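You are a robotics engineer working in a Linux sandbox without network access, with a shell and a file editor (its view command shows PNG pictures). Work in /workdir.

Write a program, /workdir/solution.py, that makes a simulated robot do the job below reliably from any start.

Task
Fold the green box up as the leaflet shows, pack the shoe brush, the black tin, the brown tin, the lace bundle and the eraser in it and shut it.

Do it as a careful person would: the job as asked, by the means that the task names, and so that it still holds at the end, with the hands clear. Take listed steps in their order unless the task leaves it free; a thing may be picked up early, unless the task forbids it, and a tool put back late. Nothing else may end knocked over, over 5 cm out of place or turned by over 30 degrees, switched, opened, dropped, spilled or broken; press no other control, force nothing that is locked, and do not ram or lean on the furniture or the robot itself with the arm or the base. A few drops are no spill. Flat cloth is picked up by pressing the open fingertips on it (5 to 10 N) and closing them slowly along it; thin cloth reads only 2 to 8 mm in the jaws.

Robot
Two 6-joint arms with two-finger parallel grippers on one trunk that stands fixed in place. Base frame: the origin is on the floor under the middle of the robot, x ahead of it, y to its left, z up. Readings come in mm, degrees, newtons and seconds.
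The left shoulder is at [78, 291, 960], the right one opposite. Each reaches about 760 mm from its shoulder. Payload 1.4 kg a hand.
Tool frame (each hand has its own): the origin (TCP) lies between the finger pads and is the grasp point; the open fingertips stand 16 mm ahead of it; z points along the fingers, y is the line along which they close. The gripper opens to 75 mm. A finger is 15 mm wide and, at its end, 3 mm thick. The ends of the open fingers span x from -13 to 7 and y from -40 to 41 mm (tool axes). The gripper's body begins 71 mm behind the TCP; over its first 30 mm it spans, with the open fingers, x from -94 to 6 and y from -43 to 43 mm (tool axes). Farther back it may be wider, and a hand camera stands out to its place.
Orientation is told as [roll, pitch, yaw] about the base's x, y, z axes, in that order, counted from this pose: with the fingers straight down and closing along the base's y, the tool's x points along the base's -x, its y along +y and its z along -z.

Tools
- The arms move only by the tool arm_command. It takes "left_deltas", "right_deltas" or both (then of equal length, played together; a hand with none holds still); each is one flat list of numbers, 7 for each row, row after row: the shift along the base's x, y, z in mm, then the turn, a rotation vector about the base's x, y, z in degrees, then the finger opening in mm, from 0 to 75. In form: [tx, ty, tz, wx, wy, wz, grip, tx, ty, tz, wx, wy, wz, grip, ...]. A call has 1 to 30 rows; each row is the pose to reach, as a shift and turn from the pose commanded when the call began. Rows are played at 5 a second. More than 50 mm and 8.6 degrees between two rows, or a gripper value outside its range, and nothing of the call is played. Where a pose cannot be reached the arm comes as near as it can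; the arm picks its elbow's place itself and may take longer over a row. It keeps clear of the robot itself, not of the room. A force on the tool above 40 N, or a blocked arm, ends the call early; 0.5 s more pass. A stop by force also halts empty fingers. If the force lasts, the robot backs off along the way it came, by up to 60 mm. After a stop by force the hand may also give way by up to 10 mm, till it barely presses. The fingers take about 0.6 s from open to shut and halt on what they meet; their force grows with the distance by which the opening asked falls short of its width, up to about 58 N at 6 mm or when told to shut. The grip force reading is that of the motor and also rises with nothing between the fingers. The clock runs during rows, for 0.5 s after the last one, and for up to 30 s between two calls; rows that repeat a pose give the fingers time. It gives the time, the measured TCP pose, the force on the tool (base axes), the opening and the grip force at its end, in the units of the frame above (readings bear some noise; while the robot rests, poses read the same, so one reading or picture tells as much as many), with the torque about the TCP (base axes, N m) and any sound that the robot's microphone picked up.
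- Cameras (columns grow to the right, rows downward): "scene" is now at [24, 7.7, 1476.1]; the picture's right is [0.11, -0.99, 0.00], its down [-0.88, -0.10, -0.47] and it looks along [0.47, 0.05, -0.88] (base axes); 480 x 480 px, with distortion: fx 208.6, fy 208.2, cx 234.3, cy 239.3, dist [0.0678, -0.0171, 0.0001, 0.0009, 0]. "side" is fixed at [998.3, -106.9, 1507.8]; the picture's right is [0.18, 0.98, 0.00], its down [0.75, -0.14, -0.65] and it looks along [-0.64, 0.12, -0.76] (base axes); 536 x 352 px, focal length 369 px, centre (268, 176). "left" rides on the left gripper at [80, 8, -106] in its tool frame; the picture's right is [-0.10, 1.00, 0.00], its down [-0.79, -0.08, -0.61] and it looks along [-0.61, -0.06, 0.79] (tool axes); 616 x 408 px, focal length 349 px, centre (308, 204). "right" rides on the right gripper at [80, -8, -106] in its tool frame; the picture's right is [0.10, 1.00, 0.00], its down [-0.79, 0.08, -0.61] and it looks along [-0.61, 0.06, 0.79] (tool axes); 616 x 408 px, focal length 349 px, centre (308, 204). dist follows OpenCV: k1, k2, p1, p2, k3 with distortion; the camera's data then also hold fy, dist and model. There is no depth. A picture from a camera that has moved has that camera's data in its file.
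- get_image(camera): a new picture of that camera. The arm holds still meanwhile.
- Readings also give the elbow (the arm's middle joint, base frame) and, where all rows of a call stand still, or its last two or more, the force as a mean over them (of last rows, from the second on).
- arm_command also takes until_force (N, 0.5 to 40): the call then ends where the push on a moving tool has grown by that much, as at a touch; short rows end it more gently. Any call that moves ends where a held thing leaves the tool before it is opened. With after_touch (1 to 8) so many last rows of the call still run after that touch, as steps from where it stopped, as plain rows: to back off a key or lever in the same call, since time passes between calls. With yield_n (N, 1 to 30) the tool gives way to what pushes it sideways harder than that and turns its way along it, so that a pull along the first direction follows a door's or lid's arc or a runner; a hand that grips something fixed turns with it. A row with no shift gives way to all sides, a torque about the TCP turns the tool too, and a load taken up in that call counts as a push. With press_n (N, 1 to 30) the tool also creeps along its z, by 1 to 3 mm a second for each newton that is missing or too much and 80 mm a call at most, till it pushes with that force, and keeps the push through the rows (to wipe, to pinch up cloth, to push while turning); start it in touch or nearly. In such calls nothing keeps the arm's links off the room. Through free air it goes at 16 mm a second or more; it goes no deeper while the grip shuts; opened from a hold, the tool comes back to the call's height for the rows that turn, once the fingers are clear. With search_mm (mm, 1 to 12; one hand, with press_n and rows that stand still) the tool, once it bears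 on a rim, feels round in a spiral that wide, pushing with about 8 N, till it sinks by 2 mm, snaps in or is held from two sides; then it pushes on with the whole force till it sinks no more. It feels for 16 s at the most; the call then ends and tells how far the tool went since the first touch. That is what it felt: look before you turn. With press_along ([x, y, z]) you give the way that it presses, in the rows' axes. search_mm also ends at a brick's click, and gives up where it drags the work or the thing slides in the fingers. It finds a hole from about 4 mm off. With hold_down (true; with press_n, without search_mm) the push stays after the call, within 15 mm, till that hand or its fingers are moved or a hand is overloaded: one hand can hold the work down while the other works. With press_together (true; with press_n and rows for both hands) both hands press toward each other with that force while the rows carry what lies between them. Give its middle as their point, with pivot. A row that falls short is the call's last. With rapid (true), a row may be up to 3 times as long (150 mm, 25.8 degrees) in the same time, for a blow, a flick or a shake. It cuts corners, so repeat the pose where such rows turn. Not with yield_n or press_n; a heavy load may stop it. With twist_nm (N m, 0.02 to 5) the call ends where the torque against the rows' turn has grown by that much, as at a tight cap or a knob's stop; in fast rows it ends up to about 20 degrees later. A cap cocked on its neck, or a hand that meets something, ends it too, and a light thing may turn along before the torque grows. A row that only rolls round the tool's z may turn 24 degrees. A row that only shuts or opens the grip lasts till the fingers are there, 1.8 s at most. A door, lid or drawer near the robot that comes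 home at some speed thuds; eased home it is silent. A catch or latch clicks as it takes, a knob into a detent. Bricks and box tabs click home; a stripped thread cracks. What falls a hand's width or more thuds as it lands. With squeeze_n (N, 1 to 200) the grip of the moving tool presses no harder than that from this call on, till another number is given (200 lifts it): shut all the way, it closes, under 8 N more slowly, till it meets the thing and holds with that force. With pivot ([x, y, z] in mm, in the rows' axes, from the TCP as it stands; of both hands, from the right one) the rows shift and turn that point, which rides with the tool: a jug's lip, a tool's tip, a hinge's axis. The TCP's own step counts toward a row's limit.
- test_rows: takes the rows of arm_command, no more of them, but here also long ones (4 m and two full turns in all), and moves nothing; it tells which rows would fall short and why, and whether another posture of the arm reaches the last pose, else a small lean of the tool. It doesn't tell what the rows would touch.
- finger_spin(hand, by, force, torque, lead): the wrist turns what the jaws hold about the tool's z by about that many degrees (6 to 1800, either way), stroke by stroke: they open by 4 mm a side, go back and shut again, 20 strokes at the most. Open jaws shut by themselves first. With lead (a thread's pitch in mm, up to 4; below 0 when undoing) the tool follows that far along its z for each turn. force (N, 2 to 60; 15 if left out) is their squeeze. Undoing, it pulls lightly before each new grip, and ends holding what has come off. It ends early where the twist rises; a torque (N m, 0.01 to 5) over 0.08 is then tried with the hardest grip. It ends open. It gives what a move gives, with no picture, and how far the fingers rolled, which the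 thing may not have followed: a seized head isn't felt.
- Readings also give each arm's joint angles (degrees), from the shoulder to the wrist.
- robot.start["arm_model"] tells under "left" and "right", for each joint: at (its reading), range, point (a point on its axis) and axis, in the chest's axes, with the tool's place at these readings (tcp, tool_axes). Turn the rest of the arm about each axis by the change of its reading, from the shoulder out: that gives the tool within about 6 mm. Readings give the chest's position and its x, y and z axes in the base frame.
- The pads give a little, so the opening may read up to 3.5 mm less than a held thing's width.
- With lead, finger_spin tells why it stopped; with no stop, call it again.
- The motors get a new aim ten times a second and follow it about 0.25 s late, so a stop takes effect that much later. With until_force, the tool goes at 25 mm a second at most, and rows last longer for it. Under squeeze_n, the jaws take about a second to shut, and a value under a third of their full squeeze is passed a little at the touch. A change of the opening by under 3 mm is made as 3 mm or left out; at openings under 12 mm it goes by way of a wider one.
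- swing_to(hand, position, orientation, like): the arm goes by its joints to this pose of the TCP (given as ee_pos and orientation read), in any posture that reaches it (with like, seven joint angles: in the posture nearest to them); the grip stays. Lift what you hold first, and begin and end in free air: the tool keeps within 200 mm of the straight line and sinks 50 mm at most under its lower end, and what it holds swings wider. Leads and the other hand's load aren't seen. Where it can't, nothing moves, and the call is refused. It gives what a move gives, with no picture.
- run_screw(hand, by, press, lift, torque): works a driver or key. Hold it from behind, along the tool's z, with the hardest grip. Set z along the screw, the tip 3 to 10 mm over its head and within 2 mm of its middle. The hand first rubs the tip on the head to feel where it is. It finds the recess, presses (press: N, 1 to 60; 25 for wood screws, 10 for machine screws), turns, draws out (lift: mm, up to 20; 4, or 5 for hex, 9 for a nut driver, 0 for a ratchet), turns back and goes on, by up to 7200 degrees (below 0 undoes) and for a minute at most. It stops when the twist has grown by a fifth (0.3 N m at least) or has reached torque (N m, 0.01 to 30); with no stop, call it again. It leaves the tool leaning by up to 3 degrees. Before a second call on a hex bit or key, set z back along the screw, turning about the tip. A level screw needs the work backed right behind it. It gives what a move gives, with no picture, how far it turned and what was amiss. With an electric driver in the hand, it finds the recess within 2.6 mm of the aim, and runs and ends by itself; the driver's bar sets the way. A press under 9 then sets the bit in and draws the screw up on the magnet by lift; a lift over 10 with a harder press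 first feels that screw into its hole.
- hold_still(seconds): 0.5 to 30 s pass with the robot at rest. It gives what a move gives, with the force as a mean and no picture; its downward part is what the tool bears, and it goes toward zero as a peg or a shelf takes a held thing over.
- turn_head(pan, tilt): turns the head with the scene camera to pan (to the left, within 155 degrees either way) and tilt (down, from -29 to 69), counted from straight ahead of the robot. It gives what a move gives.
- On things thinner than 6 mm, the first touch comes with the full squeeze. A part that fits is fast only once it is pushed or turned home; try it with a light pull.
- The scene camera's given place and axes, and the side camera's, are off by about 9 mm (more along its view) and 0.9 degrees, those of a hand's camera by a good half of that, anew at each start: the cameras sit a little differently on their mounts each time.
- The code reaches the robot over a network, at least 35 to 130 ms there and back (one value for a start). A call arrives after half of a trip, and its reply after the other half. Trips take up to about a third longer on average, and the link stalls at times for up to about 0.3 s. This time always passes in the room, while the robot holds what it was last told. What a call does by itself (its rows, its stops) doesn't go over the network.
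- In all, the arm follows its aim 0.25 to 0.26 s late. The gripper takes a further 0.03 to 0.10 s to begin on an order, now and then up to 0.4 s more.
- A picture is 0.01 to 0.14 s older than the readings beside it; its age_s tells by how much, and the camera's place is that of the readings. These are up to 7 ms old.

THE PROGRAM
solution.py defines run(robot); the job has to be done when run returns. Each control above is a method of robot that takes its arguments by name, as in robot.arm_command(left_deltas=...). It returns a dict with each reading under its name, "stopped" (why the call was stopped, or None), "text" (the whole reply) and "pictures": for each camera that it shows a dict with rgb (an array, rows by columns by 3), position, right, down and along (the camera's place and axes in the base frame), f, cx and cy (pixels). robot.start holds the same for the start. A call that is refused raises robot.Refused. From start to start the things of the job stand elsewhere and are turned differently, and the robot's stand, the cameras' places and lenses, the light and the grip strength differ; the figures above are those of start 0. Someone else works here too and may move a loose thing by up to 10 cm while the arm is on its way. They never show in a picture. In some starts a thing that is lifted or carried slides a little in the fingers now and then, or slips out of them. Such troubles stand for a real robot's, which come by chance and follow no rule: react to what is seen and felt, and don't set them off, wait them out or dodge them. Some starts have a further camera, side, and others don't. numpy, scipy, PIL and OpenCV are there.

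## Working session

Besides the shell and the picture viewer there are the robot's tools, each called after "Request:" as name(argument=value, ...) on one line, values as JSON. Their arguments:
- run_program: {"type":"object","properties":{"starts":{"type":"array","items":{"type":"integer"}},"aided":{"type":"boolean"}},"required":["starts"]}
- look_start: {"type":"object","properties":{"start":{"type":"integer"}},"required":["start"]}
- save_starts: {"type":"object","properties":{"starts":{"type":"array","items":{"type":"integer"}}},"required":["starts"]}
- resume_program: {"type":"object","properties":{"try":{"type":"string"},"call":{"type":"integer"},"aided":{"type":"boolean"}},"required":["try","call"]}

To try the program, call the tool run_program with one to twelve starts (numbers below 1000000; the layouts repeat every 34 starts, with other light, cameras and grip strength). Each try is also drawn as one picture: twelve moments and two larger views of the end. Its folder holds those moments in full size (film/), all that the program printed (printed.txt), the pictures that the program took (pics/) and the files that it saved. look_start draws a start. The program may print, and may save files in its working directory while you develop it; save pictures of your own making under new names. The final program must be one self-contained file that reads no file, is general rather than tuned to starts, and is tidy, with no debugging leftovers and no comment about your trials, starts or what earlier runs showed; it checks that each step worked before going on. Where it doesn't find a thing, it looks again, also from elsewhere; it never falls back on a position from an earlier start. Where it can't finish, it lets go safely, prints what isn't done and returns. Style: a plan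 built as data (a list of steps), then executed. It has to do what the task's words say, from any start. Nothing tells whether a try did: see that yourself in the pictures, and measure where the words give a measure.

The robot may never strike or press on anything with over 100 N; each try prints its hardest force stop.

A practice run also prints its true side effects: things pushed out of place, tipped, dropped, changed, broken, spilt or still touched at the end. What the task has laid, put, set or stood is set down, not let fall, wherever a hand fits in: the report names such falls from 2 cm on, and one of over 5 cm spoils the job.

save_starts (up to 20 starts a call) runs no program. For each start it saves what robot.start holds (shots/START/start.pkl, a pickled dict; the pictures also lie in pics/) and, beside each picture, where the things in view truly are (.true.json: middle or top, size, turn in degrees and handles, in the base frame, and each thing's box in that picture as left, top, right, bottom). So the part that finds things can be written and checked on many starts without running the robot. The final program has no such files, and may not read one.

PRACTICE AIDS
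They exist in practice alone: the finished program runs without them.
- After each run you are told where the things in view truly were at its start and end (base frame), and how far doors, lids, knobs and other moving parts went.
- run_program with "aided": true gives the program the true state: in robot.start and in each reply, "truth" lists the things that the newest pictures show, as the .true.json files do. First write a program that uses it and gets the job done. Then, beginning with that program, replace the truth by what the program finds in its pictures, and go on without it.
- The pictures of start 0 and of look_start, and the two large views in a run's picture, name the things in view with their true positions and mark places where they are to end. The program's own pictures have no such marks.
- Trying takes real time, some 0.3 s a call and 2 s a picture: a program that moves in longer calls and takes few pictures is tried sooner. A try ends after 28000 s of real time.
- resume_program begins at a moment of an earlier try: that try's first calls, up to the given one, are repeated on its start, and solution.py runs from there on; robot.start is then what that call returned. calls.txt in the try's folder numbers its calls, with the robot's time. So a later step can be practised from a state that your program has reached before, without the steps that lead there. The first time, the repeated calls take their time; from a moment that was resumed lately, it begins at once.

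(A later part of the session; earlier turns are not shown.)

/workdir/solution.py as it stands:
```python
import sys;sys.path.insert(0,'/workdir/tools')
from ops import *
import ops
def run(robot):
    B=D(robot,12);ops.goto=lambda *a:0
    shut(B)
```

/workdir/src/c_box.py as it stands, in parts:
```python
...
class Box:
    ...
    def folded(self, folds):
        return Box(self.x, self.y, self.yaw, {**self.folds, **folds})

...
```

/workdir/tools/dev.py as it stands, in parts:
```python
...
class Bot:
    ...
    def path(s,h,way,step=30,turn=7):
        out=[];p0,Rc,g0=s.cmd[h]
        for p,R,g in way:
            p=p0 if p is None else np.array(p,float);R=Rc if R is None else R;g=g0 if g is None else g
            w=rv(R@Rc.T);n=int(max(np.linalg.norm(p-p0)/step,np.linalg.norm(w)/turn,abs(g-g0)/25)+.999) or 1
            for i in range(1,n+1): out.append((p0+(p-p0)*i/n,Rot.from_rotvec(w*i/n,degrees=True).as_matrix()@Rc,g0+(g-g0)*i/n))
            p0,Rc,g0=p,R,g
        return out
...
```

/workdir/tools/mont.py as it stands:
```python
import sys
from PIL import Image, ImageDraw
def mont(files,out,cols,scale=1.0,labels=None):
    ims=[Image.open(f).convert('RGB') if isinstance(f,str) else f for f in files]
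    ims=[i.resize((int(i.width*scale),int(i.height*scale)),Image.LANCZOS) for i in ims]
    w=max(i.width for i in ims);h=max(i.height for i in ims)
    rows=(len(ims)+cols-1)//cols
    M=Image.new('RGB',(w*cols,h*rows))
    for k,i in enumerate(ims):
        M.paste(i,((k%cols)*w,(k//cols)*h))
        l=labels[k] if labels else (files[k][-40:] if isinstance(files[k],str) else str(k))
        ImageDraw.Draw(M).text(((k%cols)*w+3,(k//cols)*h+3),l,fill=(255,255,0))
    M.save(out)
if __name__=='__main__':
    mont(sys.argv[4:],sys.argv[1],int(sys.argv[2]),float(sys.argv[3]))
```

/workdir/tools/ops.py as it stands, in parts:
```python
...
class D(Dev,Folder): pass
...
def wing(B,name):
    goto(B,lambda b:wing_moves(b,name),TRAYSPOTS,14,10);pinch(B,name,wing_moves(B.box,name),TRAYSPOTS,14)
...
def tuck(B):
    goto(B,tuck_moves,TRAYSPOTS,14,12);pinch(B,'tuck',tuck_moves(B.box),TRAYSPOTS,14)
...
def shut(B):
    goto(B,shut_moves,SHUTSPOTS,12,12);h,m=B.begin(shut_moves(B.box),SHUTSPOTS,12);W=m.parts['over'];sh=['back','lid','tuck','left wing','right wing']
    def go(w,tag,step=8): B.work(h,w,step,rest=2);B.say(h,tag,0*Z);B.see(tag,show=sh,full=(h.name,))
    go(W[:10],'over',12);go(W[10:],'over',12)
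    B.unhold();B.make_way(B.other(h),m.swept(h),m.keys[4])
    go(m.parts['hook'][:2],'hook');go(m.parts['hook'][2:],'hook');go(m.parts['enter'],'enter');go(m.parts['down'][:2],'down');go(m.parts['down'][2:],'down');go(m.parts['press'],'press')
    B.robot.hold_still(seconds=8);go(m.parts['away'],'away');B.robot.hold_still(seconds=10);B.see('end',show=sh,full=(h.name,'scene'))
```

```bash
cd /workdir; cat src/g_strokes.py; cat tools/ops.py
```

```text
# ---------------------------------------------------------------- the strokes


def family(name):
    """A panel, its parent and all that hangs on it."""
    names = [name]
    for other, panel in PANELS.items():
        if panel[0] in names:
            names.append(other)
    return names + [PANELS[name][0]]


def settled(angle):
    """The angle to which a crease springs back after it was held at this one."""
    return np.interp(angle, [0, 13, 15.5, 20, 42, 64, 95, 146, 180], [0, .5, 1.4, 4.5, 18.5, 33, 55, 86.4, 107])


def morph(a, b, step):
    """The shapes on the way from one box to another."""
    most = max(abs(b.folds[name] - a.folds[name]) for name in PANELS)
    return [a.folded({name: a.folds[name] + (b.folds[name] - a.folds[name]) * t for name in PANELS})
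            for t in spread(0, 1, step / most)]


def bent(box, name, angle, load, squeeze):
    """The box with a panel pushed to an angle at the far edge; the creases on the way to that edge give a little."""
    give = min(angle - box.folds[name], 20) * load
    give *= .5 + .0045 * squeeze * min(give, 15)
    more = {"front": {"top": 1, "inner": .9}}.get(name, {})
    return box.folded({name: angle, **{other: box.folds[other] + share * give for other, share in more.items()}})


def lifting(box, name, leaf, spot, flip, skew, stages):
    """A finger's pad pushes the edge of a flat panel and lifts it by friction.

    Each stage bends the crease farther, lets it spring back and so leaves the finger more room under the edge.
    """
    out, spot, grip = PANELS[leaf][1], np.array([*spot, -CARD / 2]), 50
    outward = box.R @ out
    R = attitude(-Z * cos(8) - outward * sin(8), flip * np.cross(Z, outward) * cos(skew) - outward * sin(skew))
    side = np.sign(dot(R[:, 1], outward))
    pad = (RIM + grip / 2 * Y) * [1, side, 1]
    end = np.array([6.5 * (skew > 0), side * grip / 2, 16])
    move = Move(family(name), .4 * skew, (spot[:2], flip, skew))
    move.add("near", box, box.on(leaf, spot) + 9 * outward + 35 * Z, R, grip, tip=end)
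    for stage, (top, squeeze) in enumerate(stages):
        edge = box.on(leaf, spot)
        depth = min(edge[2] - TABLE, 12)
        down = -3 * Z * (depth < 12)
        for shift, force in ((9 * outward + 6 * Z, 0 * Z), (8 * outward + 2 * Z, 0 * Z), (7 * outward, down / 3),
                             (7 * outward, down), (0 * Z, down - squeeze * outward)):
            move.add(f"meet {stage}", box, edge - depth * Z + shift, R, grip, force, end)

        def push(part, angle, load):
            now = bent(box, name, angle, load, squeeze)
            axes, p = now.frames[leaf][0], now.on(leaf, spot)
            tip = end - depth * Z
            if axes[2, 2] < 0:
                p, tip = meeting(now, leaf, now.on(leaf, spot - depth * out), R, pad, axes[:, 2])
            force = folding_force(now, name, p, load * resistance(box, name, angle))
            force -= squeeze * np.interp(angle, [25, 65], [1, 0]) * unit(p - crease(now, name)[0] - dot(p - crease(now, name)[0], crease(now, name)[1]) * crease(now, name)[1])
            move.add(part, now, p, R, grip, force, tip)

        for angle in spread(box.folds[name], top, top / 12 + 3):
            push(f"lift {stage}", angle, 1)
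        rest = settled(top)
        for angle in spread(top, rest + 3.5 - 23 * (top > 100), top / 8 + 2)[1:]:
            push(f"ease {stage}", angle, max((angle - rest) / (top - rest), 0) * .8)
        box = box.folded({name: rest})
        p, R, grip, _ = move.ways[-1]
        move.add(f"ease {stage}", move.boxes[-1], p, R, grip, tip=0 * Z)
        move.add(f"ease {stage}", box, p + 10 * outward, R, grip, tip=0 * Z)
    move.add("away", box, p + 15 * outward + 40 * Z, R, grip, tip=0 * Z)
    return move


def pinching(box, name, spot, heading, flip, top, steady=(), lever=0.):
    """The fingers pinch a panel at a spot, pointing along a heading in its plane, and turn it about its crease.

    Meanwhile the other creases stand as in `steady`; `lever` is the share of the moment that comes from a push.
    """
    heading, spot = np.array([cos(heading), sin(heading), 0]), np.array([*spot, 0])
    relative = attitude(heading, flip * np.cross(Z, heading))
    move = Move([name], (150 - top) / 5, (spot[:2], heading[:2], flip, top))

    def add(part, now, grip, load=0., back=0):
        p, moment = now.on(name, spot - back * heading), load * resistance(box, name, now.folds[name])
        move.add(part, now, p, now.frames[name][0] @ relative, grip, folding_force(now, name, p, lever * moment), 8 * Z,
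                 (1 - lever) * moment * crease(now, name)[1])

    add("near", box, 30, back=45)
    add("meet", box, 30)
    add("shut", box, 0)
    folded, rest = box.folded({**dict(steady), name: top}), box.folded({name: settled(top)})
    for now in morph(box, folded, 8):
        add("fold", now, 0, 1)
    for now in morph(folded, rest, 10)[1:]:
        add("ease", now, 0, .8 * (now.folds[name] - settled(top)) / (top - settled(top)))
    add("open", move.boxes[-1], 20)
    add("away", move.boxes[-1], 20, back=45)
    return move


def ear_moves(box, name):
    """Where the wrist cannot roll all the way, an ear is folded in two strokes."""
    side, out = PANELS[name][:2]
    s, e = PANELS[side][1][0], out[1]
    return [pinching(box, name, (s * 143, e * 132), atan2(e * sin(slant), -s * cos(slant)), flip, top, {side: 86})
            for slant in (0, -15, 15) for flip in (1, -1) for top in (146, 120, 95) if top > box.folds[name] / .595 + 20]


def rolling(box, u, flip, slant):
    """The back and then the tip of one finger roll the front wall's flap over the ears; both fingers pinch it home."""
    inward, along = box.R @ Y, box.R @ X
    R = attitude(-Z * cos(slant) + along * sin(slant), flip * along)
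    side, spot = np.sign(dot(R[:, 1], inward)), np.array([u, -190, -CARD / 2])
    move = Move(family("front") + ["left front ear", "right front ear"], abs(slant) / 10, (u, flip, slant))
    rest = [box.folds[name] for name in ("front", "top", "inner")]
    shapes = np.array([rest, [90, rest[1] + 10, rest[2] + 8], [90, 45, 15], [90, 75, 15], [90, 90, 30], [90, 90, 60], [90, 90, 88]])

    def push(part, stage, load=1, off=0, up=0):
        front, top, inner = (np.interp(stage, range(len(shapes)), column) for column in shapes.T)
        now = box.folded(dict(front=front, top=top, inner=inner))
        normal, spot_now = now.frames["inner"][0][:, 2], now.on("inner", spot)
        grip = 58 if stage < 4 else dot(spot_now - box.origin, inward) + np.interp(stage, [4, 4.5], [99, 93])
        p, tip = meeting(now, "inner", spot_now, R, (RIM + grip / 2 * Y) * [1, side, 1], normal)
        force = load * normal * np.interp(stage, [0, 1, 1.3, 2, 6], [0, 2.7, 5, 7, 7.5])
        force[:2] *= np.interp(stage, [4, 4.5], [1, 0])
        move.add(part, now, p - off * inward + up * Z, R, grip, force, tip)

    push("near", 0, 0, 12, 40)
    push("push", 0, 0, 12)
    for stage in spread(0, 4, .25):
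        push("push", stage)
    for stage in spread(4, 6, .25)[1:]:
        push("roll", stage)
    now = move.boxes[-1]
    for part, grip, height in (("pinch", 0, 17), ("open", 25, 17), ("away", 25, 80)):
        move.add(part, now, box.place((u, -88, height)), R, grip)
    return move


def carrying(boxes, wall, along, slant, flip):
    """The fingers pinch a wall from above and lead the box through these places and shapes."""
    out, distance = PANELS[wall][1:3]
    heading = -out * cos(slant) + np.cross(Z, out) * sin(slant)
    spot = out * (distance + 21) + np.cross(Z, out) * along + 3.5 * Z * (wall == "front")
    relative = attitude(heading, flip * np.cross(Z, heading))
    touches = family(wall) + ["left front ear", "right front ear"] if wall == "front" else [wall]
    move = Move(touches, 0, (wall, along, slant, flip))

    def add(part, now, grip, back=0):
        tipped = np.clip(now.folds["base"] / 20, 0, 1) * (now.folds["base"] + 1 > now.folds["back"])
        moment = tipped * resistance(boxes[0], "back", now.folds["back"])
        p = now.on(wall, spot - back * heading) + 2 * Z * (part == "carry")
        move.add(part, now, p, now.frames[wall][0] @ relative, grip, -2.5 * moment * Z, TIP, -moment * now.R[:, 0])

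    add("near", boxes[0], 30, 55)
    add("meet", boxes[0], 30)
    add("shut", boxes[0], 0)
    for box in boxes:
        add("carry", box, 0)
    top = np.argmax([box.folds["base"] for box in boxes])
    move.parts["there"], move.parts["back"] = move.parts["carry"][:top + 1], move.parts["carry"][top:]
    add("open", boxes[-1], 30)
    add("away", boxes[-1], 30, 55)
    return move


def tipped(box, top):
    """The shapes in which the tray is tipped onto its back wall and set down again."""
    rest = settled(.87 * top) - 3
    return ([box.folded({"base": a, "back": a}) for a in spread(0, top, 10)] +
            [box.folded({"base": a, "back": max(a, rest)}) for a in np.r_[spread(top, rest, 15)[1:], spread(rest, 0, 8)[1:]]])


def swinging(box, leaf, spot, flip, slant, lean, end):
    """The pad of an open finger pushes the lid up and over by its far edge, and lets it spring back."""
    R = box.R @ rot(lean * X) @ attitude(-Z * cos(slant) + X * sin(slant), flip * X)
    side, spot, backward = np.sign(dot(R[:, 1], box.R[:, 1])), np.array([*spot, -CARD / 2]), box.R[:, 1]
    move = Move(family("back"), abs(slant) / 10 + (60 - end) / 4, (leaf, spot[:2], flip, slant, lean, end))

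    def push(part, back, lid, load=0., shift=0):
        now = box.folded(dict(back=back, lid=lid))
        p, tip = now.on(leaf, spot), np.array([0, side * 37.5, -4])
        if back + lid > 90 + lean:
            p, tip = now.on(leaf, spot - 20 * Y), tip + 20 * Z
        move.add(part, now, p + shift, R, 75, folding_force(now, "lid", p, load * .3), tip)

    back, lid = box.folds["back"], box.folds["lid"]
    push("near", back, lid, shift=12 * backward - 45 * R[:, 2])
    push("push", back, lid, shift=12 * backward)
    for t in np.linspace(0, 1, 9):
        push("push", back + (90 - back) * t, lid + 13 * t, .8 * t ** .5)
    for angle in spread(lid + 13, end, 8)[1:]:
        push("push", 90, angle, 1)
    for t in np.linspace(0, 1, 9)[1:]:
        push("ease", 90 - 45 * t, end + (settled(end) - 3 - end) * t, .8 * (1 - t))
    push("away", 45, settled(end) - 3, shift=20 * backward)
    push("away", 45, settled(end) - 3, shift=20 * backward + 45 * Z)
    return move


def wing_moves(box, name):
    s = PANELS[name][1][0]
    return [pinching(box, name, (s * 130, 285), -90 - s * slant, flip, top)
            for slant in (25, 35, 45) for flip in (1, -1) for top in (152,) if top > box.folds[name] / .595 + 8]


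def tuck_moves(box):
    return [pinching(box, "tuck", (u, 345), -90 + slant, flip, top, {"back": back})
            for u in (-40, 0, 40) for slant in (0, -20, 20) for flip in (1, -1)
            for top in (146, 130) for back in (box.folds["back"], 22)]


def shutting(box, u, flip, slant, lean):
    """One finger pushes the lid over and down while the other one hooks the tuck in behind the front wall."""
    move = Move(family("back"), abs(slant) / 10, (u, flip, slant, lean))
    backward = box.R[:, 1]

    def push(part, back, lid, tuck=None, force=None, shift=0, tilt=None):
        now = box.folded(dict(back=back, lid=lid, tuck=tuck or box.folds["tuck"]))
        tilt = np.interp(back + lid, [60, 150], [lean, 24]) if tilt is None else tilt
        R = box.R @ rot(tilt * X) @ attitude(-Z * cos(slant) + X * sin(slant), flip * X)
        side, grip = np.sign(dot(R[:, 1], backward)), 75
        p, depth = now.on("lid", (u, 317.5, -CARD / 2)), 42
        if back + lid > 90 + tilt:
            p, depth = now.on("lid", (u, 317.5 - 42, -CARD / 2)), 0
        if tuck:
            normal = now.frames["tuck"][0][:, 2]
            grip = min(dot(p - now.on("tuck", (u, 340, -CARD / 2)), normal) / dot(side * R[:, 1], normal), 75)
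        force = folding_force(now, "lid", p, .27) if force is None else force
        move.add(part, now, p + shift, R, grip, force, np.array([0, side * grip / 2, 16 - depth]))

    back, lid = box.folds["back"], box.folds["lid"]
    push("near", back, lid, None, 0 * Z, 16 * backward + 75 * (Z * cos(lean) - backward * sin(lean)))
    push("over", back, lid, None, 0 * Z, 16 * backward)
    for t in np.linspace(0, 1, 9):
        push("over", back + (90 - back) * t, lid + 18 * t)
    for angle in spread(lid + 18, 58, 6)[1:]:
        push("over", 90, angle)
    move.held = len(move.ways)
    push("hook", 90, 64)
    for angle, tuck in ((68, 85), (71, 95), (74, 102)):
        push("hook", 90, angle, tuck)
    push("enter", 90, 77, 104, -4 * Z)
    push("enter", 90, 79, 104, -7 * Z)
    push("down", 90, 79, None, -5 * Z, tilt=14)
    for angle, tilt in ((82, 5), (86, -5), (90, -12)):
        push("down", 90, angle, None, -5 * Z, tilt=tilt)
    push("press", 90, 90, None, -14 * Z, tilt=-12)
    push("away", 90, 90, None, 0 * Z, tilt=-12)
    push("away", 90, 90, None, 0 * Z, 50 * Z, -12)
    return move
from why import *
class D(Dev,Folder): pass
def fake(B): return B.robot.__class__.__name__=='Fake'
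def lift(B,name,moves,spots,n,wait=8):
    h,m=B.begin(moves,spots,18);shift=0
    for k in range(n):
        for part,step in(('meet',8),('lift',5),('ease',8)):
            part+=f' {k}';B.work(h,m.parts[part],step,shift)
            if part=='meet 0': shift=(h.at(0*Z)-m.parts[part][-1][0])*Z;B.say(h,part,m.tips[part]);print()
            if part[0]=='l':
                B.robot.hold_still(seconds=wait if k==n-1 else 1.5);B.say(h,part,m.tips[part])
                if norm(h.at(0*Z)-m.parts[part][-1][0])>22 and k<n-1: B.see();raise Trouble('slip')
            if part[0]!='m': B.see(part,'side',[name,'top','inner'])
    B.work(h,m.parts['away'],12);B.unhold();B.see('end')
    if fake(B): B.box=m.boxes[-1]
def side(B,name):
    s=PANELS[name][1][0]
    moves=[lifting(B.box,name,name,(s*154.4,v),f,sl,((19,10),(45,7.5),(155,5))) for v in(-70,-35,0,35,70) for f in(1,-1) for sl in(0,12,24)]
    lift(B,name,moves,[(-s*u,v,3) for u in(0,40) for v in(-60,-20,20,60)],3)
def pinch(B,name,moves,sp,press,wait=8):
    h,m=B.begin(moves,sp,press);sh=[name,PANELS[name][0]]
    B.work(h,m.parts['meet'],12);B.work(h,m.parts['shut'],rest=4);B.say(h,'shut',8*Z);B.see('shut',show=sh,full=(h.name,));W=m.parts['fold']
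    B.work(h,W[:8],8);B.say(h,'half',8*Z);B.see('half',show=sh)
    B.work(h,W[8:],8);B.robot.hold_still(seconds=wait);B.say(h,'top',8*Z);B.see('top',show=sh,full=(h.name,))
    B.work(h,m.parts['ease'],10);B.work(h,m.parts['open'],rest=3);B.work(h,m.parts['away'],12);B.unhold();B.see('end',show=sh)
    if fake(B): B.box=m.boxes[-1]
def earspots(name): return [(u,v,3) for u in(-50,0,50) for v in((0,50,118,190) if 'front' in name else(0,-50))]
def ear(B,name): pinch(B,name,ear_moves(B.box,name),earspots(name),14)
FRONTSPOTS=[(u,v,3) for u in(-60,-20,20,60) for v in(-40,0,40)]
def front_moves(box,stages=((13.5,9.5),(42,4),(88,3))): return [lifting(box,'front','inner',(u,v),f,sl,stages) for u,v in((-85,-203.3),(-25,-203.3),(25,-203.3),(85,-203.3)) for f in(1,-1) for sl in(0,12)]
def goto(B,make,spots,press,need=15):
    b=B.box;M=make(b);sc=B.choose(M,(b.x,b.y,b.yaw),spots,press)[0]
    if sc<need:
        s2,pl=B.survey(M,spots,press);print('  survey',round(sc),'->',round(s2),pl)
        if s2>sc+3: B.slide(*pl);B.box0=B.box;(fake(B) or B.see('slid',show=[]))
def roll_moves(box): return [rolling(box,u,f,sl) for u in(-60,-30,0,30,60) for f in(1,-1) for sl in(-20,0,20) if -f*u<50]
def sound(B): print([l for l in B.reply['text'].split('\n') if 'sound' in l or 'click' in l])
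def roll(B):
    sh=['front','top','inner','left','right','left front ear','right front ear']
    h,m=B.begin(roll_moves(B.box),FRONTSPOTS,18);W=m.parts['push'];V=m.parts['roll']
    for w in(W[:6],W[6:10],W[10:14],W[14:],V[:4],V[4:]):
        B.work(h,w,5);B.say(h,'',0*Z);B.see('',show=sh)
    B.work(h,m.parts['pinch'],5,rest=4);B.say(h,'',0*Z);B.see('pinch',show=sh)
    B.work(h,m.parts['open'],rest=3);B.work(h,m.parts['away'],12);B.unhold();B.see('end',show=sh)

def grips(boxes,slants=(-30,-15,0,15,30),vs=(-40,0,40)):
    return [carrying(boxes,w,v,sl,f) for w in('left','right','front') if boxes[0].folds[w]>75 for v in vs for sl in slants for f in(1,-1)]
def line(box,place):
    ch=np.array(place)-box.where;return [Box(*(box.where+ch*t),box.folds) for t in np.linspace(0,1,int(max(norm(ch[:2])/25,abs(ch[2])/6))+2)]
def carry(B,moves,show=()):
    h,m=B.begin(moves);o=B.other(h)
    B.work(h,m.parts['meet'],12);B.work(h,m.parts['shut'],rest=4);B.say(h,'shut',0*Z);B.see('shut',show=show)
    W=m.parts['there']
    if len(W)>1:
        for w in(W[:4],W[4:8],W[8:]): B.work(h,w,12);B.say(h,'',0*Z);B.see('tip',show=show)
        B.robot.hold_still(seconds=8)
    W=m.parts['back']
    for w in (W[:7],W[7:]) if len(W)>9 else (W,): B.work(h,w,12);B.say(h,'',0*Z);B.see('back',show=show)
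    B.work(h,m.parts['open'],rest=3);B.work(h,m.parts['away'],12);B.see('end',show=show)
    if fake(B): B.box=m.boxes[-1]
def goto(B,make,spots,press,need=15):
    b=B.box;M=make(b);sc=B.choose(M,b.where,spots,press)[0]
    if sc<need:
        s2,pl=B.survey(M,spots,press);print('  survey',round(sc),'->',round(s2),pl)
        if s2>sc+3:
            if max(b.folds['left'],b.folds['right'])>70: carry(B,grips(line(b,pl)))
            else: B.slide(*pl);(fake(B) or B.see('slid',show=[]))
def tip_plan(B,top=80):
    box=B.box;shapes=tipped(box,top);rnd=np.random.default_rng(0);rest=shapes[-1].folds['back']
    def progress(bs): return np.array([(b.folds['base']/top)**1.3 if b.folds['base']==b.folds['back'] and shapes.index(b)<=top//10 else 1+max(1-b.folds['base']/rest,0) for b in bs])[:,None]
    def places(P,bs):
        T=progress(bs);return box.where+(P[:,:1]-box.where)*np.minimum(T,1)+(P[:,1:]-P[:,:1])*np.maximum(T-1,0)
    def clear(P):
        Q=places(P,shapes);free=25-(norm((P[:,0]-box.where)*[1,1,2])+norm((P[:,1]-P[:,0])*[1,1,2]))/100
        for k in range(len(shapes)-1,2,-1):
            ok=free>0;free[ok]=np.minimum(free[ok],B.space([shapes[k]],Q[ok,k]))
        return free
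    grid=box.where+rnd.uniform([-150,-330,-115],[220,200,30],(4000,3))
    ends=grid[B.space(shapes[-1:],grid)>5];mids=grid[B.space([shapes[top//10],shapes[-4]],grid)>3]
    P=np.stack([rnd.choice(mids,2000),rnd.choice(ends,2000)],1);c=clear(P);i=np.argsort(-c)[:150];P=P[i];c=c[i]
    G=[(m,h) for m in grips(shapes,range(-45,46,15),(-60,-35,0,35,60)) for h in B.hands if h.room(h.solve(*m.ways[1][:2]))>2]
    def rate(P,m,h): return B.rate(h,m,places(P,m.keys[4]))[0]
    S=np.array([np.minimum(rate(P,m,h),c) for m,h in G]);out=[]
    for j in np.argsort(-S.max(1))[:5]:
        m,h=G[j];p=P[S[j].argmax()]
        for sd in(20,14,10,6,4):
            Pn=p+rnd.normal(size=(50,2,3))*sd*np.array([1,1,.4])*(np.arange(50)>0)[:,None,None];s=np.minimum(rate(Pn,m,h),clear(Pn));p=Pn[s.argmax()]
        out.append((s.max(),m,p))
    s,m,p=max(out,key=lambda o:o[0]);print('  tip',round(s),m.note,p.ravel())
    return carrying([Box(*w,b.folds) for w,b in zip(places(p[None],shapes)[0],shapes)],*m.note)
def swing_moves(b): return [swinging(b,leaf,sp,f,sl,ln,e) for leaf,sp in (('tuck',(-60,362)),('tuck',(0,362)),('tuck',(60,362))) for f in(1,-1) for sl in(-20,0,20) for ln in(-20,0) for e in(60,40)]
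TRAYSPOTS=[(u,v,3) for u in(-45,0,45) for v in(-35,10)]+[(u,v,54.5) for u in(-101.5,101.5) for v in(-40,20)]
def swing(B):
    h,m=B.begin(swing_moves(B.box),TRAYSPOTS,14);W=m.parts['push'];sh=['back','lid','tuck']
    for w in(W[:6],W[6:10],W[10:]): B.work(h,w,12);B.say(h,'',0*Z);B.see('',B.other(h).name,show=sh)
    B.robot.hold_still(seconds=8);B.work(h,m.parts['ease'],15);B.work(h,m.parts['away'],15);B.unhold();B.see('end',show=sh,full=('scene',h.name))
    if fake(B): B.box=m.boxes[-1]
def wing(B,name):
    goto(B,lambda b:wing_moves(b,name),TRAYSPOTS,14,10);pinch(B,name,wing_moves(B.box,name),TRAYSPOTS,14)
def shut_moves(b): return [shutting(b,u,f,sl,ln) for u in(-50,0,50) for f in(1,-1) for sl in(0,-15,15) for ln in(-30,-10)]
def tuck(B):
    goto(B,tuck_moves,TRAYSPOTS,14,12);pinch(B,'tuck',tuck_moves(B.box),TRAYSPOTS,14)
SHUTSPOTS=[(u,v,54.5) for u in(-102.5,102.5) for v in(-60,-30,0)]
def shut(B):
    goto(B,shut_moves,SHUTSPOTS,12,12);h,m=B.begin(shut_moves(B.box),SHUTSPOTS,12);W=m.parts['over'];sh=['back','lid','tuck','left wing','right wing']
    def go(w,tag,step=8): B.work(h,w,step,rest=2);B.say(h,tag,0*Z);B.see(tag,show=sh,full=(h.name,))
    go(W[:10],'over',12);go(W[10:],'over',12)
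    B.unhold();B.make_way(B.other(h),m.swept(h),m.keys[4])
    go(m.parts['hook'][:2],'hook');go(m.parts['hook'][2:],'hook');go(m.parts['enter'],'enter');go(m.parts['down'][:2],'down');go(m.parts['down'][2:],'down');go(m.parts['press'],'press')
    B.robot.hold_still(seconds=8);go(m.parts['away'],'away');B.robot.hold_still(seconds=10);B.see('end',show=sh,full=(h.name,'scene'))
```

```bash
cd /workdir; cat tools/dv.py tools/fake.py tools/sh.py tools/calls.py
```

```text
"""development shell: loads src/*, adds truth helpers and resume state"""
import sys,os,glob,pickle
sys.path.insert(0,'/workdir/tools')
for _f in sorted(glob.glob('/workdir/src/*.py')): exec(compile(open(_f).read(),_f,'exec'),globals())
np.set_printoptions(precision=1,suppress=True,linewidth=200)
TN={'left side':'left','right side':'right','front wall':'front','wall top':'top','inner wall':'inner','back wall':'back','left lid wing':'left wing','right lid wing':'right wing','lid flap':'tuck','tuck flap':'tuck','tuck':'tuck'}
def oldcal(body,n):
    cal=pickle.load(open(f'/workdir/cal{n}.pkl','rb'))
    for h in body.hands:
        c=cal[h.name];sg=np.sign(dot(h.chain(h.angles(c.K.tcp,c.K.R))[3],c.K.ax))
        h.errors=np.r_[c.x[:6]*sg,c.x[12:15],c.x[6:12],c.x[15:]];h.let_be()
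def key(r): return np.r_[r['left_ee_pos'],r['right_ee_pos'],r['time_s']]
class Dev(Body):
    def __init__(s,robot,n=None):
        s.robot=robot;s.reply=robot.start;s.n=0
        if robot.start['time_s']>.01:
            F=glob.glob('/workdir/states/n_*.pkl');e=[abs(np.array(os.path.basename(f)[2:-4].split('_'),float)-key(s.reply)).sum() for f in F]
            s.__dict__.update(pickle.load(open(F[int(np.argmin(e))],'rb')));print('resumed',round(min(e),1))
            for h in s.hands: h.note(robot.start)
            s.box=Box(s.box.x,s.box.y,s.box.yaw,s.box.folds);layout(s,n)
        else:
            Body.__init__(s,robot);(n in(0,12)) and oldcal(s,n);s.box=Box(0,0,45);s.truth(robot.start)
            layout(s,n)
    def save(s):
        d={k:v for k,v in s.__dict__.items() if k not in('robot','reply','n')}
        pickle.dump(d,open('/workdir/states/n_'+'_'.join(f'{x:.1f}' for x in key(s.reply))+'.pkl','wb'))
    def play(s,*a,**k):
        try: Body.play(s,*a,**k)
        finally:
            odd=[l for l in s.reply['text'].split('\n') if not l.startswith(('time_s','left_','right_','chest','head','left joints','right joints'))]
            odd=[l for l in odd if l]
            if odd: print('   !!',odd)
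            s.save()
    def truth(s,r):
        t=r['truth'];t=t['things'] if isinstance(t,dict) else t;s.T={x['name']:x for x in t};b=s.box;f={}
        for n,x in s.T.items():
            if n.startswith('green box ') and 'now' in x: f[TN.get(n[10:],n[10:])]=x['now']
        g=s.T.get('green box');s.tilt=g and (g.get('tilt'),g['centre'][2])
        s.box=Box(*g['centre'][:2],g['yaw'] if abs(wrap(g['yaw']-b.yaw))<100 else g['yaw']+180,{**b.folds,**f}) if g else b.folded(f);s.seen=f
        if g and g.get('tilt',0)>5: s.box=Box(b.x,b.y,b.yaw,s.box.folds)
        elif 'back' not in f:
            for n,c,k in(('green box lid',(0,231,0),'lid'),('green box lid flap',(0,339.7,0),'tuck')):
                if n in s.T:
                    f['back']=least_squares(lambda a:s.box.folded({'back':a[0]}).on(k,c)-s.T[n]['centre'],[45.]).x[0];s.box=s.box.folded(f);break
    def see(s,tag='',cam='side',show=None,full=()):
        seen={}
        if full:
            for c in full: s.truth(s.robot.get_image(camera=c));seen.update(s.seen)
        r=s.robot.get_image(camera=cam);s.truth(r);s.n+=1;b=s.box;s.seen=dict(sorted({**seen,**s.seen}.items()))
        s.robot.__class__.__name__=='Fake' or pickle.dump(dict(pic=r['pictures'][cam],cam=cam,tag=tag,truth=s.T,hands=s.hands,box=b,furniture=s.furniture),open(f'p{s.n:03d}.pkl','wb'));s.save()
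        print(f'#{s.n}',tag,b.x,b.y,b.yaw,s.tilt,' '.join(f"{n if ' ' not in n else ''.join(w[0] for w in n.split())}={v:.1f}" for n,v in s.seen.items() if (n in show if show is not None else abs(v)>.5)))
    def say(s,h,tag='',tip=TIP):
        p,R=h.pose(h.target);a=h.actual();pm,Rm=h.pose(a);A=s.box.R
        t=(h.command-h.read-h.friction*h.heading)/SOFTNESS;Jf=np.array([h.torques(a,np.r_[e,np.cross(Rm@tip/1000,e)]) for e in np.eye(3)]).T;w=np.array([1,1,1,4,4,4.])
        F=np.linalg.lstsq(Jf*w[:,None],t*w,rcond=None)[0]
        print(tag,h.name[0],'at',(pm+Rm@tip-s.box.origin)@A,'err',(pm+Rm@tip-p-R@tip)@A,'rot',rotvec(Rm@R.T)@A,'push',F@A,'g',h.opening,end=' ')
def slab(o,a,b,t=6):
    o,a,b=(np.array(v,float) for v in(o,a,b));e1=unit(a-o);v=b-o-e1*dot(b-o,e1);e2=unit(v)
    return (a+o+v)/2,np.stack([e1,e2,np.cross(e1,e2)],1),np.array([norm(a-o)/2,norm(v)/2,t])
def thick(b,nn): return b[0]+b[1][:,2]*np.sign(b[1][:,2]@nn)*58,b[1],b[2]
def layout(B,n):
    l=pickle.load(open('/workdir/lay.pkl','rb'))[n];a,e=(np.r_[p,740.] for p in l['leaflet']);t=unit(e-a);nn=np.cross(t,Z)
    bx,by,bw=l['board']
    B.furniture=[BEAM,thick(slab(a,e,a+nn*135+265*Z,60),nn),(np.array([bx,by,740.]),rot(bw*Z),np.array([92,135,30.])),(e+t*110-nn*0,np.stack([nn,t,Z],1),np.array([65,100,40.]))]
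    B.table_edge=nn[:2],a@nn-410
"""dry run of solution.py against an ideal robot: python3 tools/fake.py START"""
import sys,pickle,json,glob,os,time,numpy as np
from scipy.spatial.transform import Rotation as Rot
class Fake:
    class Refused(Exception): pass
    def __init__(s,n):
        s.start=pickle.load(open(f'/workdir/shots/{n}/start.pkl','rb'));T={}
        for f in glob.glob(f'/workdir/shots/{n}/pics/*.true.json'):
            t=json.load(open(f));t=t['things'] if isinstance(t,dict) else t;T.update({x['name']:x for x in t})
        s.start['truth']=list(T.values());s.st=dict(s.start,text='',stopped=None);s.rows=0
    def arm_command(s,**k):
        s.st=dict(s.st)
        for h in('left','right'):
            if h+'_deltas' in k:
                d=np.array(k[h+'_deltas']).reshape(-1,7);assert len(d)<=30;s.rows+=len(d)
                assert np.linalg.norm(np.diff(np.r_[[[0,0,0]],d[:,:3]],axis=0),axis=1).max()<50
                s.st[h+'_ee_pos']=list(s.st[h+'_ee_pos']+d[-1,:3]);s.st[h+'_grip_width']=d[-1,6]
                s.st[h+'_orientation']=list((Rot.from_rotvec(d[-1,3:6],degrees=True)*Rot.from_euler('xyz',s.st[h+'_orientation'],degrees=True)).as_euler('xyz',degrees=True))
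        s.st['time_s']=-1.;return s.st
    def get_image(s,camera): return dict(pictures={camera:s.start['pictures'][camera]},truth=s.start['truth'])
    def hold_still(s,seconds): return s.st
if __name__=='__main__':
    os.makedirs('/tmp/f',exist_ok=True);os.chdir('/tmp/f');g={'__name__':'sol'};exec(open('/workdir/solution.py').read(),g);g['Dev'].save=lambda s:0
    r=Fake(int(sys.argv[1]));t=time.time();g['run'](r);print('rows',r.rows,'cpu',time.time()-t)
import sys,pickle,glob;sys.path.insert(0,'/workdir/tools')
from mont import *
run=sorted(glob.glob('/workdir/runs/%s*'%sys.argv[1]))[0];cols=int(sys.argv[2]);sc=float(sys.argv[3]);L=[];T=[]
crop=None
for a in sys.argv[4:]:
    if a[0]=='c': crop=tuple(map(int,a[1:].split(','))) if a[1:] else None;continue
    r=pickle.load(open(run+'/p%03d.pkl'%int(a),'rb'));im=Image.fromarray(r['pic']['rgb'])
    if r['cam'] in('left','right'): im=im.rotate(180)
    im=im.point(lambda v:int(255*(v/255)**0.8))
    L.append(im.crop(crop) if crop else im);T.append(a+' '+str(r['tag']))
mont(L,'/workdir/v/a.png',cols,sc,T)
"""python3 tools/calls.py RUN: the call number of each see()"""
import sys,glob,pickle
run=sorted(glob.glob('/workdir/runs/%s*'%sys.argv[1]))[0]
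L=[l.split() for l in open(run+'/calls.txt')];L=[l for l in L if l[0].isdigit()]
print(' '.join(l[0]+('i' if l[3]=='get_image' else '') for l in L[-int(sys.argv[2]):]))
```

```bash
cd /workdir; cat > solution.py <<'E'
import sys;sys.path.insert(0,'/workdir/tools')
from ops import *
def run(robot):
    B=D(robot,12); B.box=B.box.folded({'back':43})
    wing(B,'left wing'); wing(B,'right wing'); tuck(B)
    B.see('before',show=['left wing','right wing','tuck','back','lid'],full=('scene','left','right'))
    shut(B)
E
```

```text
(no output)
```

Request:
resume_program(try="060_start12", call=343, aided=true)

```text
start 12: the program crashed; ended at 827 s after 50 calls; force stops 0; side effects: none; picture: runs/064_start12/film.png
truly, at the start (base frame, mm): green box middle [339.0, 81.0, 741.0], turned 39.0 degrees; shoe brush middle [586.0, -159.0, 760.0], turned -49.0 degrees; green box inside top [338.0, 82.0, 743.0], turned 39.0 degrees; black tin middle [628.0, -63.0, 759.0], turned -49.0 degrees; brown tin middle [687.0, -131.0, 759.0], turned -49.0 degrees; lace bundle middle [484.0, -194.0, 758.0], turned -49.0 degrees; eraser middle [548.0, -268.0, 759.0], turned -49.0 degrees; green box left side middle [239.0, 0.0, 741.0], turned to 0.0 degrees (shut 90.0, open 0.0); green box back wall middle [264.0, 173.0, 741.0], turned to -0.0 degrees (shut 90.0, open 0.0); green box left back ear middle [165.0, 92.0, 741.0], turned to 0.0 degrees (shut 90.0, open 0.0); green box left front ear middle [313.0, -91.0, 741.0], turned to -0.0 degrees (shut 90.0, open 0.0); green box front wall middle [413.0, -11.0, 741.0], turned to -0.0 degrees (shut 90.0, open 0.0); green box right side middle [438.0, 161.0, 741.0], turned to 0.0 degrees (shut 90.0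, open 0.0); green box right back ear middle [364.0, 253.0, 741.0], turned to 0.0 degrees (shut 90.0, open 0.0); green box lid middle [193.0, 261.0, 741.0], turned to 0.0 degrees (shut 90.0, open 0.0); green box wall top middle [432.0, -34.0, 741.0], turned to -0.0 degrees (shut 90.0, open 0.0)
truly, at the end (base frame, mm): green box middle [410.0, 55.0, 741.0], turned 80.0 degrees; shoe brush middle [586.0, -159.0, 760.0], turned -49.0 degrees; green box inside top [409.0, 55.0, 743.0], turned 80.0 degrees; black tin middle [628.0, -63.0, 759.0], turned -49.0 degrees; brown tin middle [687.0, -131.0, 759.0], turned -49.0 degrees; lace bundle middle [484.0, -194.0, 758.0], turned -49.0 degrees; eraser middle [548.0, -268.0, 759.0], turned -49.0 degrees; green box right lid wing middle [253.0, 202.0, 852.0], turned to 0.4 degrees (shut 90.0, open 0.0); green box lid flap middle [178.0, 96.0, 941.0], turned to 0.4 degrees (shut 90.0, open 0.0); green box lid middle [234.0, 86.0, 849.0], turned to 18.5 degrees (shut 90.0, open 0.0); green box right back ear middle [334.0, 142.0, 768.0], turned to 86.3 degrees (shut 90.0, open 0.0); green box back wall middle [300.0, 74.0, 758.0], turned to 39.5 degrees (shut 90.0, open 0.0); green box right side middle [428.0, 155.0, 768.0], turned to 89.8 degrees (shut 90.0, open 0.0); green box left lid wing middle [233.0, -14.0, 863.0], turned to 86.7 degrees (shut 90.0, open 0.0); green box left back ear middle [310.0, 0.0, 768.0], turned to 87.2 degrees (shut 90.0, open 0.0); yellow duster middle [335.0, 560.0, 756.0], its own corners [[373.0, 665.0, 741.0], [434.0, 567.0, 741.0], [413.0, 496.0, 771.0], [253.0, 484.0, 741.0]], 36% lying open
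truly, parts that move: green box left side turns from 90 (shut) to 0 (open) degrees: 0 at the start, 0 to 90.8 on the way, 90.7 at the end; green box back wall turns from 90 (shut) to 0 (open) degrees: -0 at the start, -0 to 42.7 on the way, 39.5 at the end; green box left back ear turns from 90 (shut) to 0 (open) degrees: 0 at the start, 0 to 87.5 on the way, 87.2 at the end; green box left front ear turns from 90 (shut) to 0 (open) degrees: -0 at the start, -0 to 89.6 on the way, 89.6 at the end; green box front wall turns from 90 (shut) to 0 (open) degrees: -0 at the start, -0 to 89.5 on the way, 89.5 at the end; green box right side turns from 90 (shut) to 0 (open) degrees: 0 at the start, 0 to 89.8 on the way, 89.8 at the end; green box right back ear turns from 90 (shut) to 0 (open) degrees: 0 at the start, 0 to 86.5 on the way, 86.3 at the end; green box lid turns from 90 (shut) to 0 (open) degrees: 0 at the start, 0 to 22.7 on the way, 18.5 at the end
:
  File "/workdir/src/f_folding.py", line 248, in reach
    self.travel(hand, goal, waypoint[2], self.box.blocks())
    ~~~~~~~~~~~^^^^^^^^^^^^^^^^^^^^^^^^^^^^^^^^^^^^^^^^^^^^
  File "/workdir/src/d_motion.py", line 179, in travel
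    self.play({hand: [(a, grip, np.zeros(6)) for a in path]})
    ~~~~~~~~~^^^^^^^^^^^^^^^^^^^^^^^^^^^^^^^^^^^^^^^^^^^^^^^^
  File "/workdir/tools/dv.py", line 28, in play
    try: Body.play(s,*a,**k)
         ~~~~~~~~~^^^^^^^^^^
  File "/workdir/src/d_motion.py", line 130, in play
    raise Trouble(f"a move was cut short: {stopped or short[0]}")
dv.Trouble: a move was cut short: left hand out of reach, approached as far as the arm can: row 13 (row 13: the arm would meet the robot's body; short by 9.0 mm and 7.0 degrees)

During handling of the above exception, another exception occurred:

Traceback (most recent call last):
  File "solution.py", line 5, in run
    wing(B,'left wing'); wing(B,'right wing'); tuck(B)
                         ~~~~^^^^^^^^^^^^^^^^
  File "/workdir/tools/ops.py", line 99, in wing
    goto(B,lambda b:wing_moves(b,name),TRAYSPOTS,14,10);pinch(B,name,wing_moves(B.box,name),TRAYSPOTS,14)
                                                        ~~~~~^^^^^^^^^^^^^^^^^^^^^^^^^^^^^^^^^^^^^^^^^^^^
  File "/workdir/tools/ops.py", line 21, in pinch
    h,m=B.begin(moves,sp,press);sh=[name,PANELS[name][0]]
        ~~~~~~~^^^^^^^^^^^^^^^^
  File "/workdir/src/f_folding.py", line 262, in begin
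    self.reach(hand, move.ways[0])
    ~~~~~~~~~~^^^^^^^^^^^^^^^^^^^^
  File "/workdir/src/f_folding.py", line 253, in reach
    self.travel(hand, goal, waypoint[2], self.box.blocks())
    ~~~~~~~~~~~^^^^^^^^^^^^^^^^^^^^^^^^^^^^^^^^^^^^^^^^^^^^
  File "/workdir/src/d_motion.py", line 179, in travel
    self.play({hand: [(a, grip, np.zeros(6)) for a in path]})
    ~~~~~~~~~^^^^^^^^^^^^^^^^^^^^^^^^^^^^^^^^^^^^^^^^^^^^^^^^
  File "/workdir/tools/dv.py", line 28, in play
    try: Body.play(s,*a,**k)
         ~~~~~~~~~^^^^^^^^^^
  File "/workdir/src/d_motion.py", line 130, in play
    raise Trouble(f"a move was cut short: {stopped or short[0]}")
dv.Trouble: a move was cut short: left hand out of reach, approached as far as the arm can: row 1 (row 1: the arm would meet the robot's body; short by 8.0 mm and 7.0 degrees)
```

```bash
cd /workdir; cat runs/064_start12/printed.txt | cut -c1-260 | head -60; tail -5 runs/064_start12/calls.txt | cut -c1-200
```

```text
resumed 1.0
  survey 4 -> 9 [501.9  54.6  42.9]
   plan 30.0 right ('left', -40, -30, -1) None
shut r at [-102.4   30.9   32.7] err [-1.4 -1.1 -3.7] rot [ 0.1 -0.1  0.2] push [-0.3 -0.1  1.4] g 2.0 #1 shut 486.0 40.0 41.0 (0, 742.0) 
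 r at [-82.8  28.8  35.4] err [-2.3 -0.4 -3. ] rot [0.1 0.7 0.4] push [ 0.4 -0.1  0.7] g 2.0 #2 back 498.0 52.0 43.0 (1, 743.0) 
#3 end 498.0 53.0 43.0 (0, 741.0) 
   plan 6.3 left (array([-130.,  285.]), array([ 0.6, -0.8]), 1, 152) (array([-101.5,  -40. ,   54.5]), np.int64(214))
shut l at [-128.2  200.1  158.7] err [ 1.8 -0.2 -0.2] rot [ 0.1 -0.9 -0.3] push [-1.8  1.6  1. ] g 2.0 #4 shut 498.0 53.0 43.0 (0, 741.0) lw=-0.7 lid=20.9
half l at [-115.2  170.4  175.1] err [ 0.2 -6.1  2.8] rot [-1.7 -0.8  0.1] push [-0.6  1.2 -2. ] g 2.0 #5 half 510.0 57.0 48.0 (3, 746.0) lw=48.8 lid=22.7
top l at [-61.6 195.2 168. ] err [ 0.7 -3.2  1.6] rot [-1.3 -0.4 -0.1] push [-0.8  0.6 -0.3] g 2.0 #6 top 507.0 61.0 48.0 (2, 744.0) lw=146.2 lid=22.2
#7 end 502.0 66.0 46.0 (0, 741.0) lw=86.7 lid=18.6
  survey 0 -> 15 [411.6  60.5  80.9]
   plan 30.0 right ('left', -40, -15, 1) None
shut r at [-102.2   35.    35. ] err [-1.2 -0.9 -3. ] rot [-0.2  0.1 -0. ] push [-0.2  0.   0.9] g 2.0 #8 shut 501.0 64.0 46.0 (0, 742.0) 
 r at [-170.3   30.3   38.4] err [-2.3 -3.3 -1.6] rot [-0.5  0.3 -0.1] push [0.3 0.6 0.4] g 2.0 #9 back 411.0 55.0 80.0 (1, 743.0) 
#10 end 410.0 55.0 80.0 (0, 741.0) 
   plan 17.2 left (array([130., 285.]), array([-0.7, -0.7]), -1, 152) (array([-101.5,  -40. ,   54.5]), np.int64(149))
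   !! ["left hand out of reach, approached as far as the arm can: row 13 (row 13: the arm would meet the robot's body; short by 9.0 mm and 7.0 degrees)"]
   !! ["left hand out of reach, approached as far as the arm can: row 1 (row 1: the arm would meet the robot's body; short by 8.0 mm and 7.0 degrees)"]
Traceback (most recent call last):
  File "/workdir/src/f_folding.py", line 248, in reach
    self.travel(hand, goal, waypoint[2], self.box.blocks())
    ~~~~~~~~~~~^^^^^^^^^^^^^^^^^^^^^^^^^^^^^^^^^^^^^^^^^^^^
  File "/workdir/src/d_motion.py", line 179, in travel
    self.play({hand: [(a, grip, np.zeros(6)) for a in path]})
    ~~~~~~~~~^^^^^^^^^^^^^^^^^^^^^^^^^^^^^^^^^^^^^^^^^^^^^^^^
  File "/workdir/tools/dv.py", line 28, in play
    try: Body.play(s,*a,**k)
         ~~~~~~~~~^^^^^^^^^^
  File "/workdir/src/d_motion.py", line 130, in play
    raise Trouble(f"a move was cut short: {stopped or short[0]}")
dv.Trouble: a move was cut short: left hand out of reach, approached as far as the arm can: row 13 (row 13: the arm would meet the robot's body; short by 9.0 mm and 7.0 degrees)

During handling of the above exception, another exception occurred:

Traceback (most recent call last):
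  File "solution.py", line 5, in run
    wing(B,'left wing'); wing(B,'right wing'); tuck(B)
                         ~~~~^^^^^^^^^^^^^^^^
  File "/workdir/tools/ops.py", line 99, in wing
    goto(B,lambda b:wing_moves(b,name),TRAYSPOTS,14,10);pinch(B,name,wing_moves(B.box,name),TRAYSPOTS,14)
                                                        ~~~~~^^^^^^^^^^^^^^^^^^^^^^^^^^^^^^^^^^^^^^^^^^^^
  File "/workdir/tools/ops.py", line 21, in pinch
    h,m=B.begin(moves,sp,press);sh=[name,PANELS[name][0]]
        ~~~~~~~^^^^^^^^^^^^^^^^
  File "/workdir/src/f_folding.py", line 262, in begin
    self.reach(hand, move.ways[0])
    ~~~~~~~~~~^^^^^^^^^^^^^^^^^^^^
  File "/workdir/src/f_folding.py", line 253, in reach
    self.travel(hand, goal, waypoint[2], self.box.blocks())
    ~~~~~~~~~~~^^^^^^^^^^^^^^^^^^^^^^^^^^^^^^^^^^^^^^^^^^^^
  File "/workdir/src/d_motion.py", line 179, in travel
    self.play({hand: [(a, grip, np.zeros(6)) for a in path]})
    ~~~~~~~~~^^^^^^^^^^^^^^^^^^^^^^^^^^^^^^^^^^^^^^^^^^^^^^^^
  File "/workdir/tools/dv.py", line 28, in play
    try: Body.play(s,*a,**k)
389 817.5 s get_image
390 821.4 s arm_command
391 824.6 s arm_command
392 825.7 s arm_command
393 826.6 s arm_command
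```

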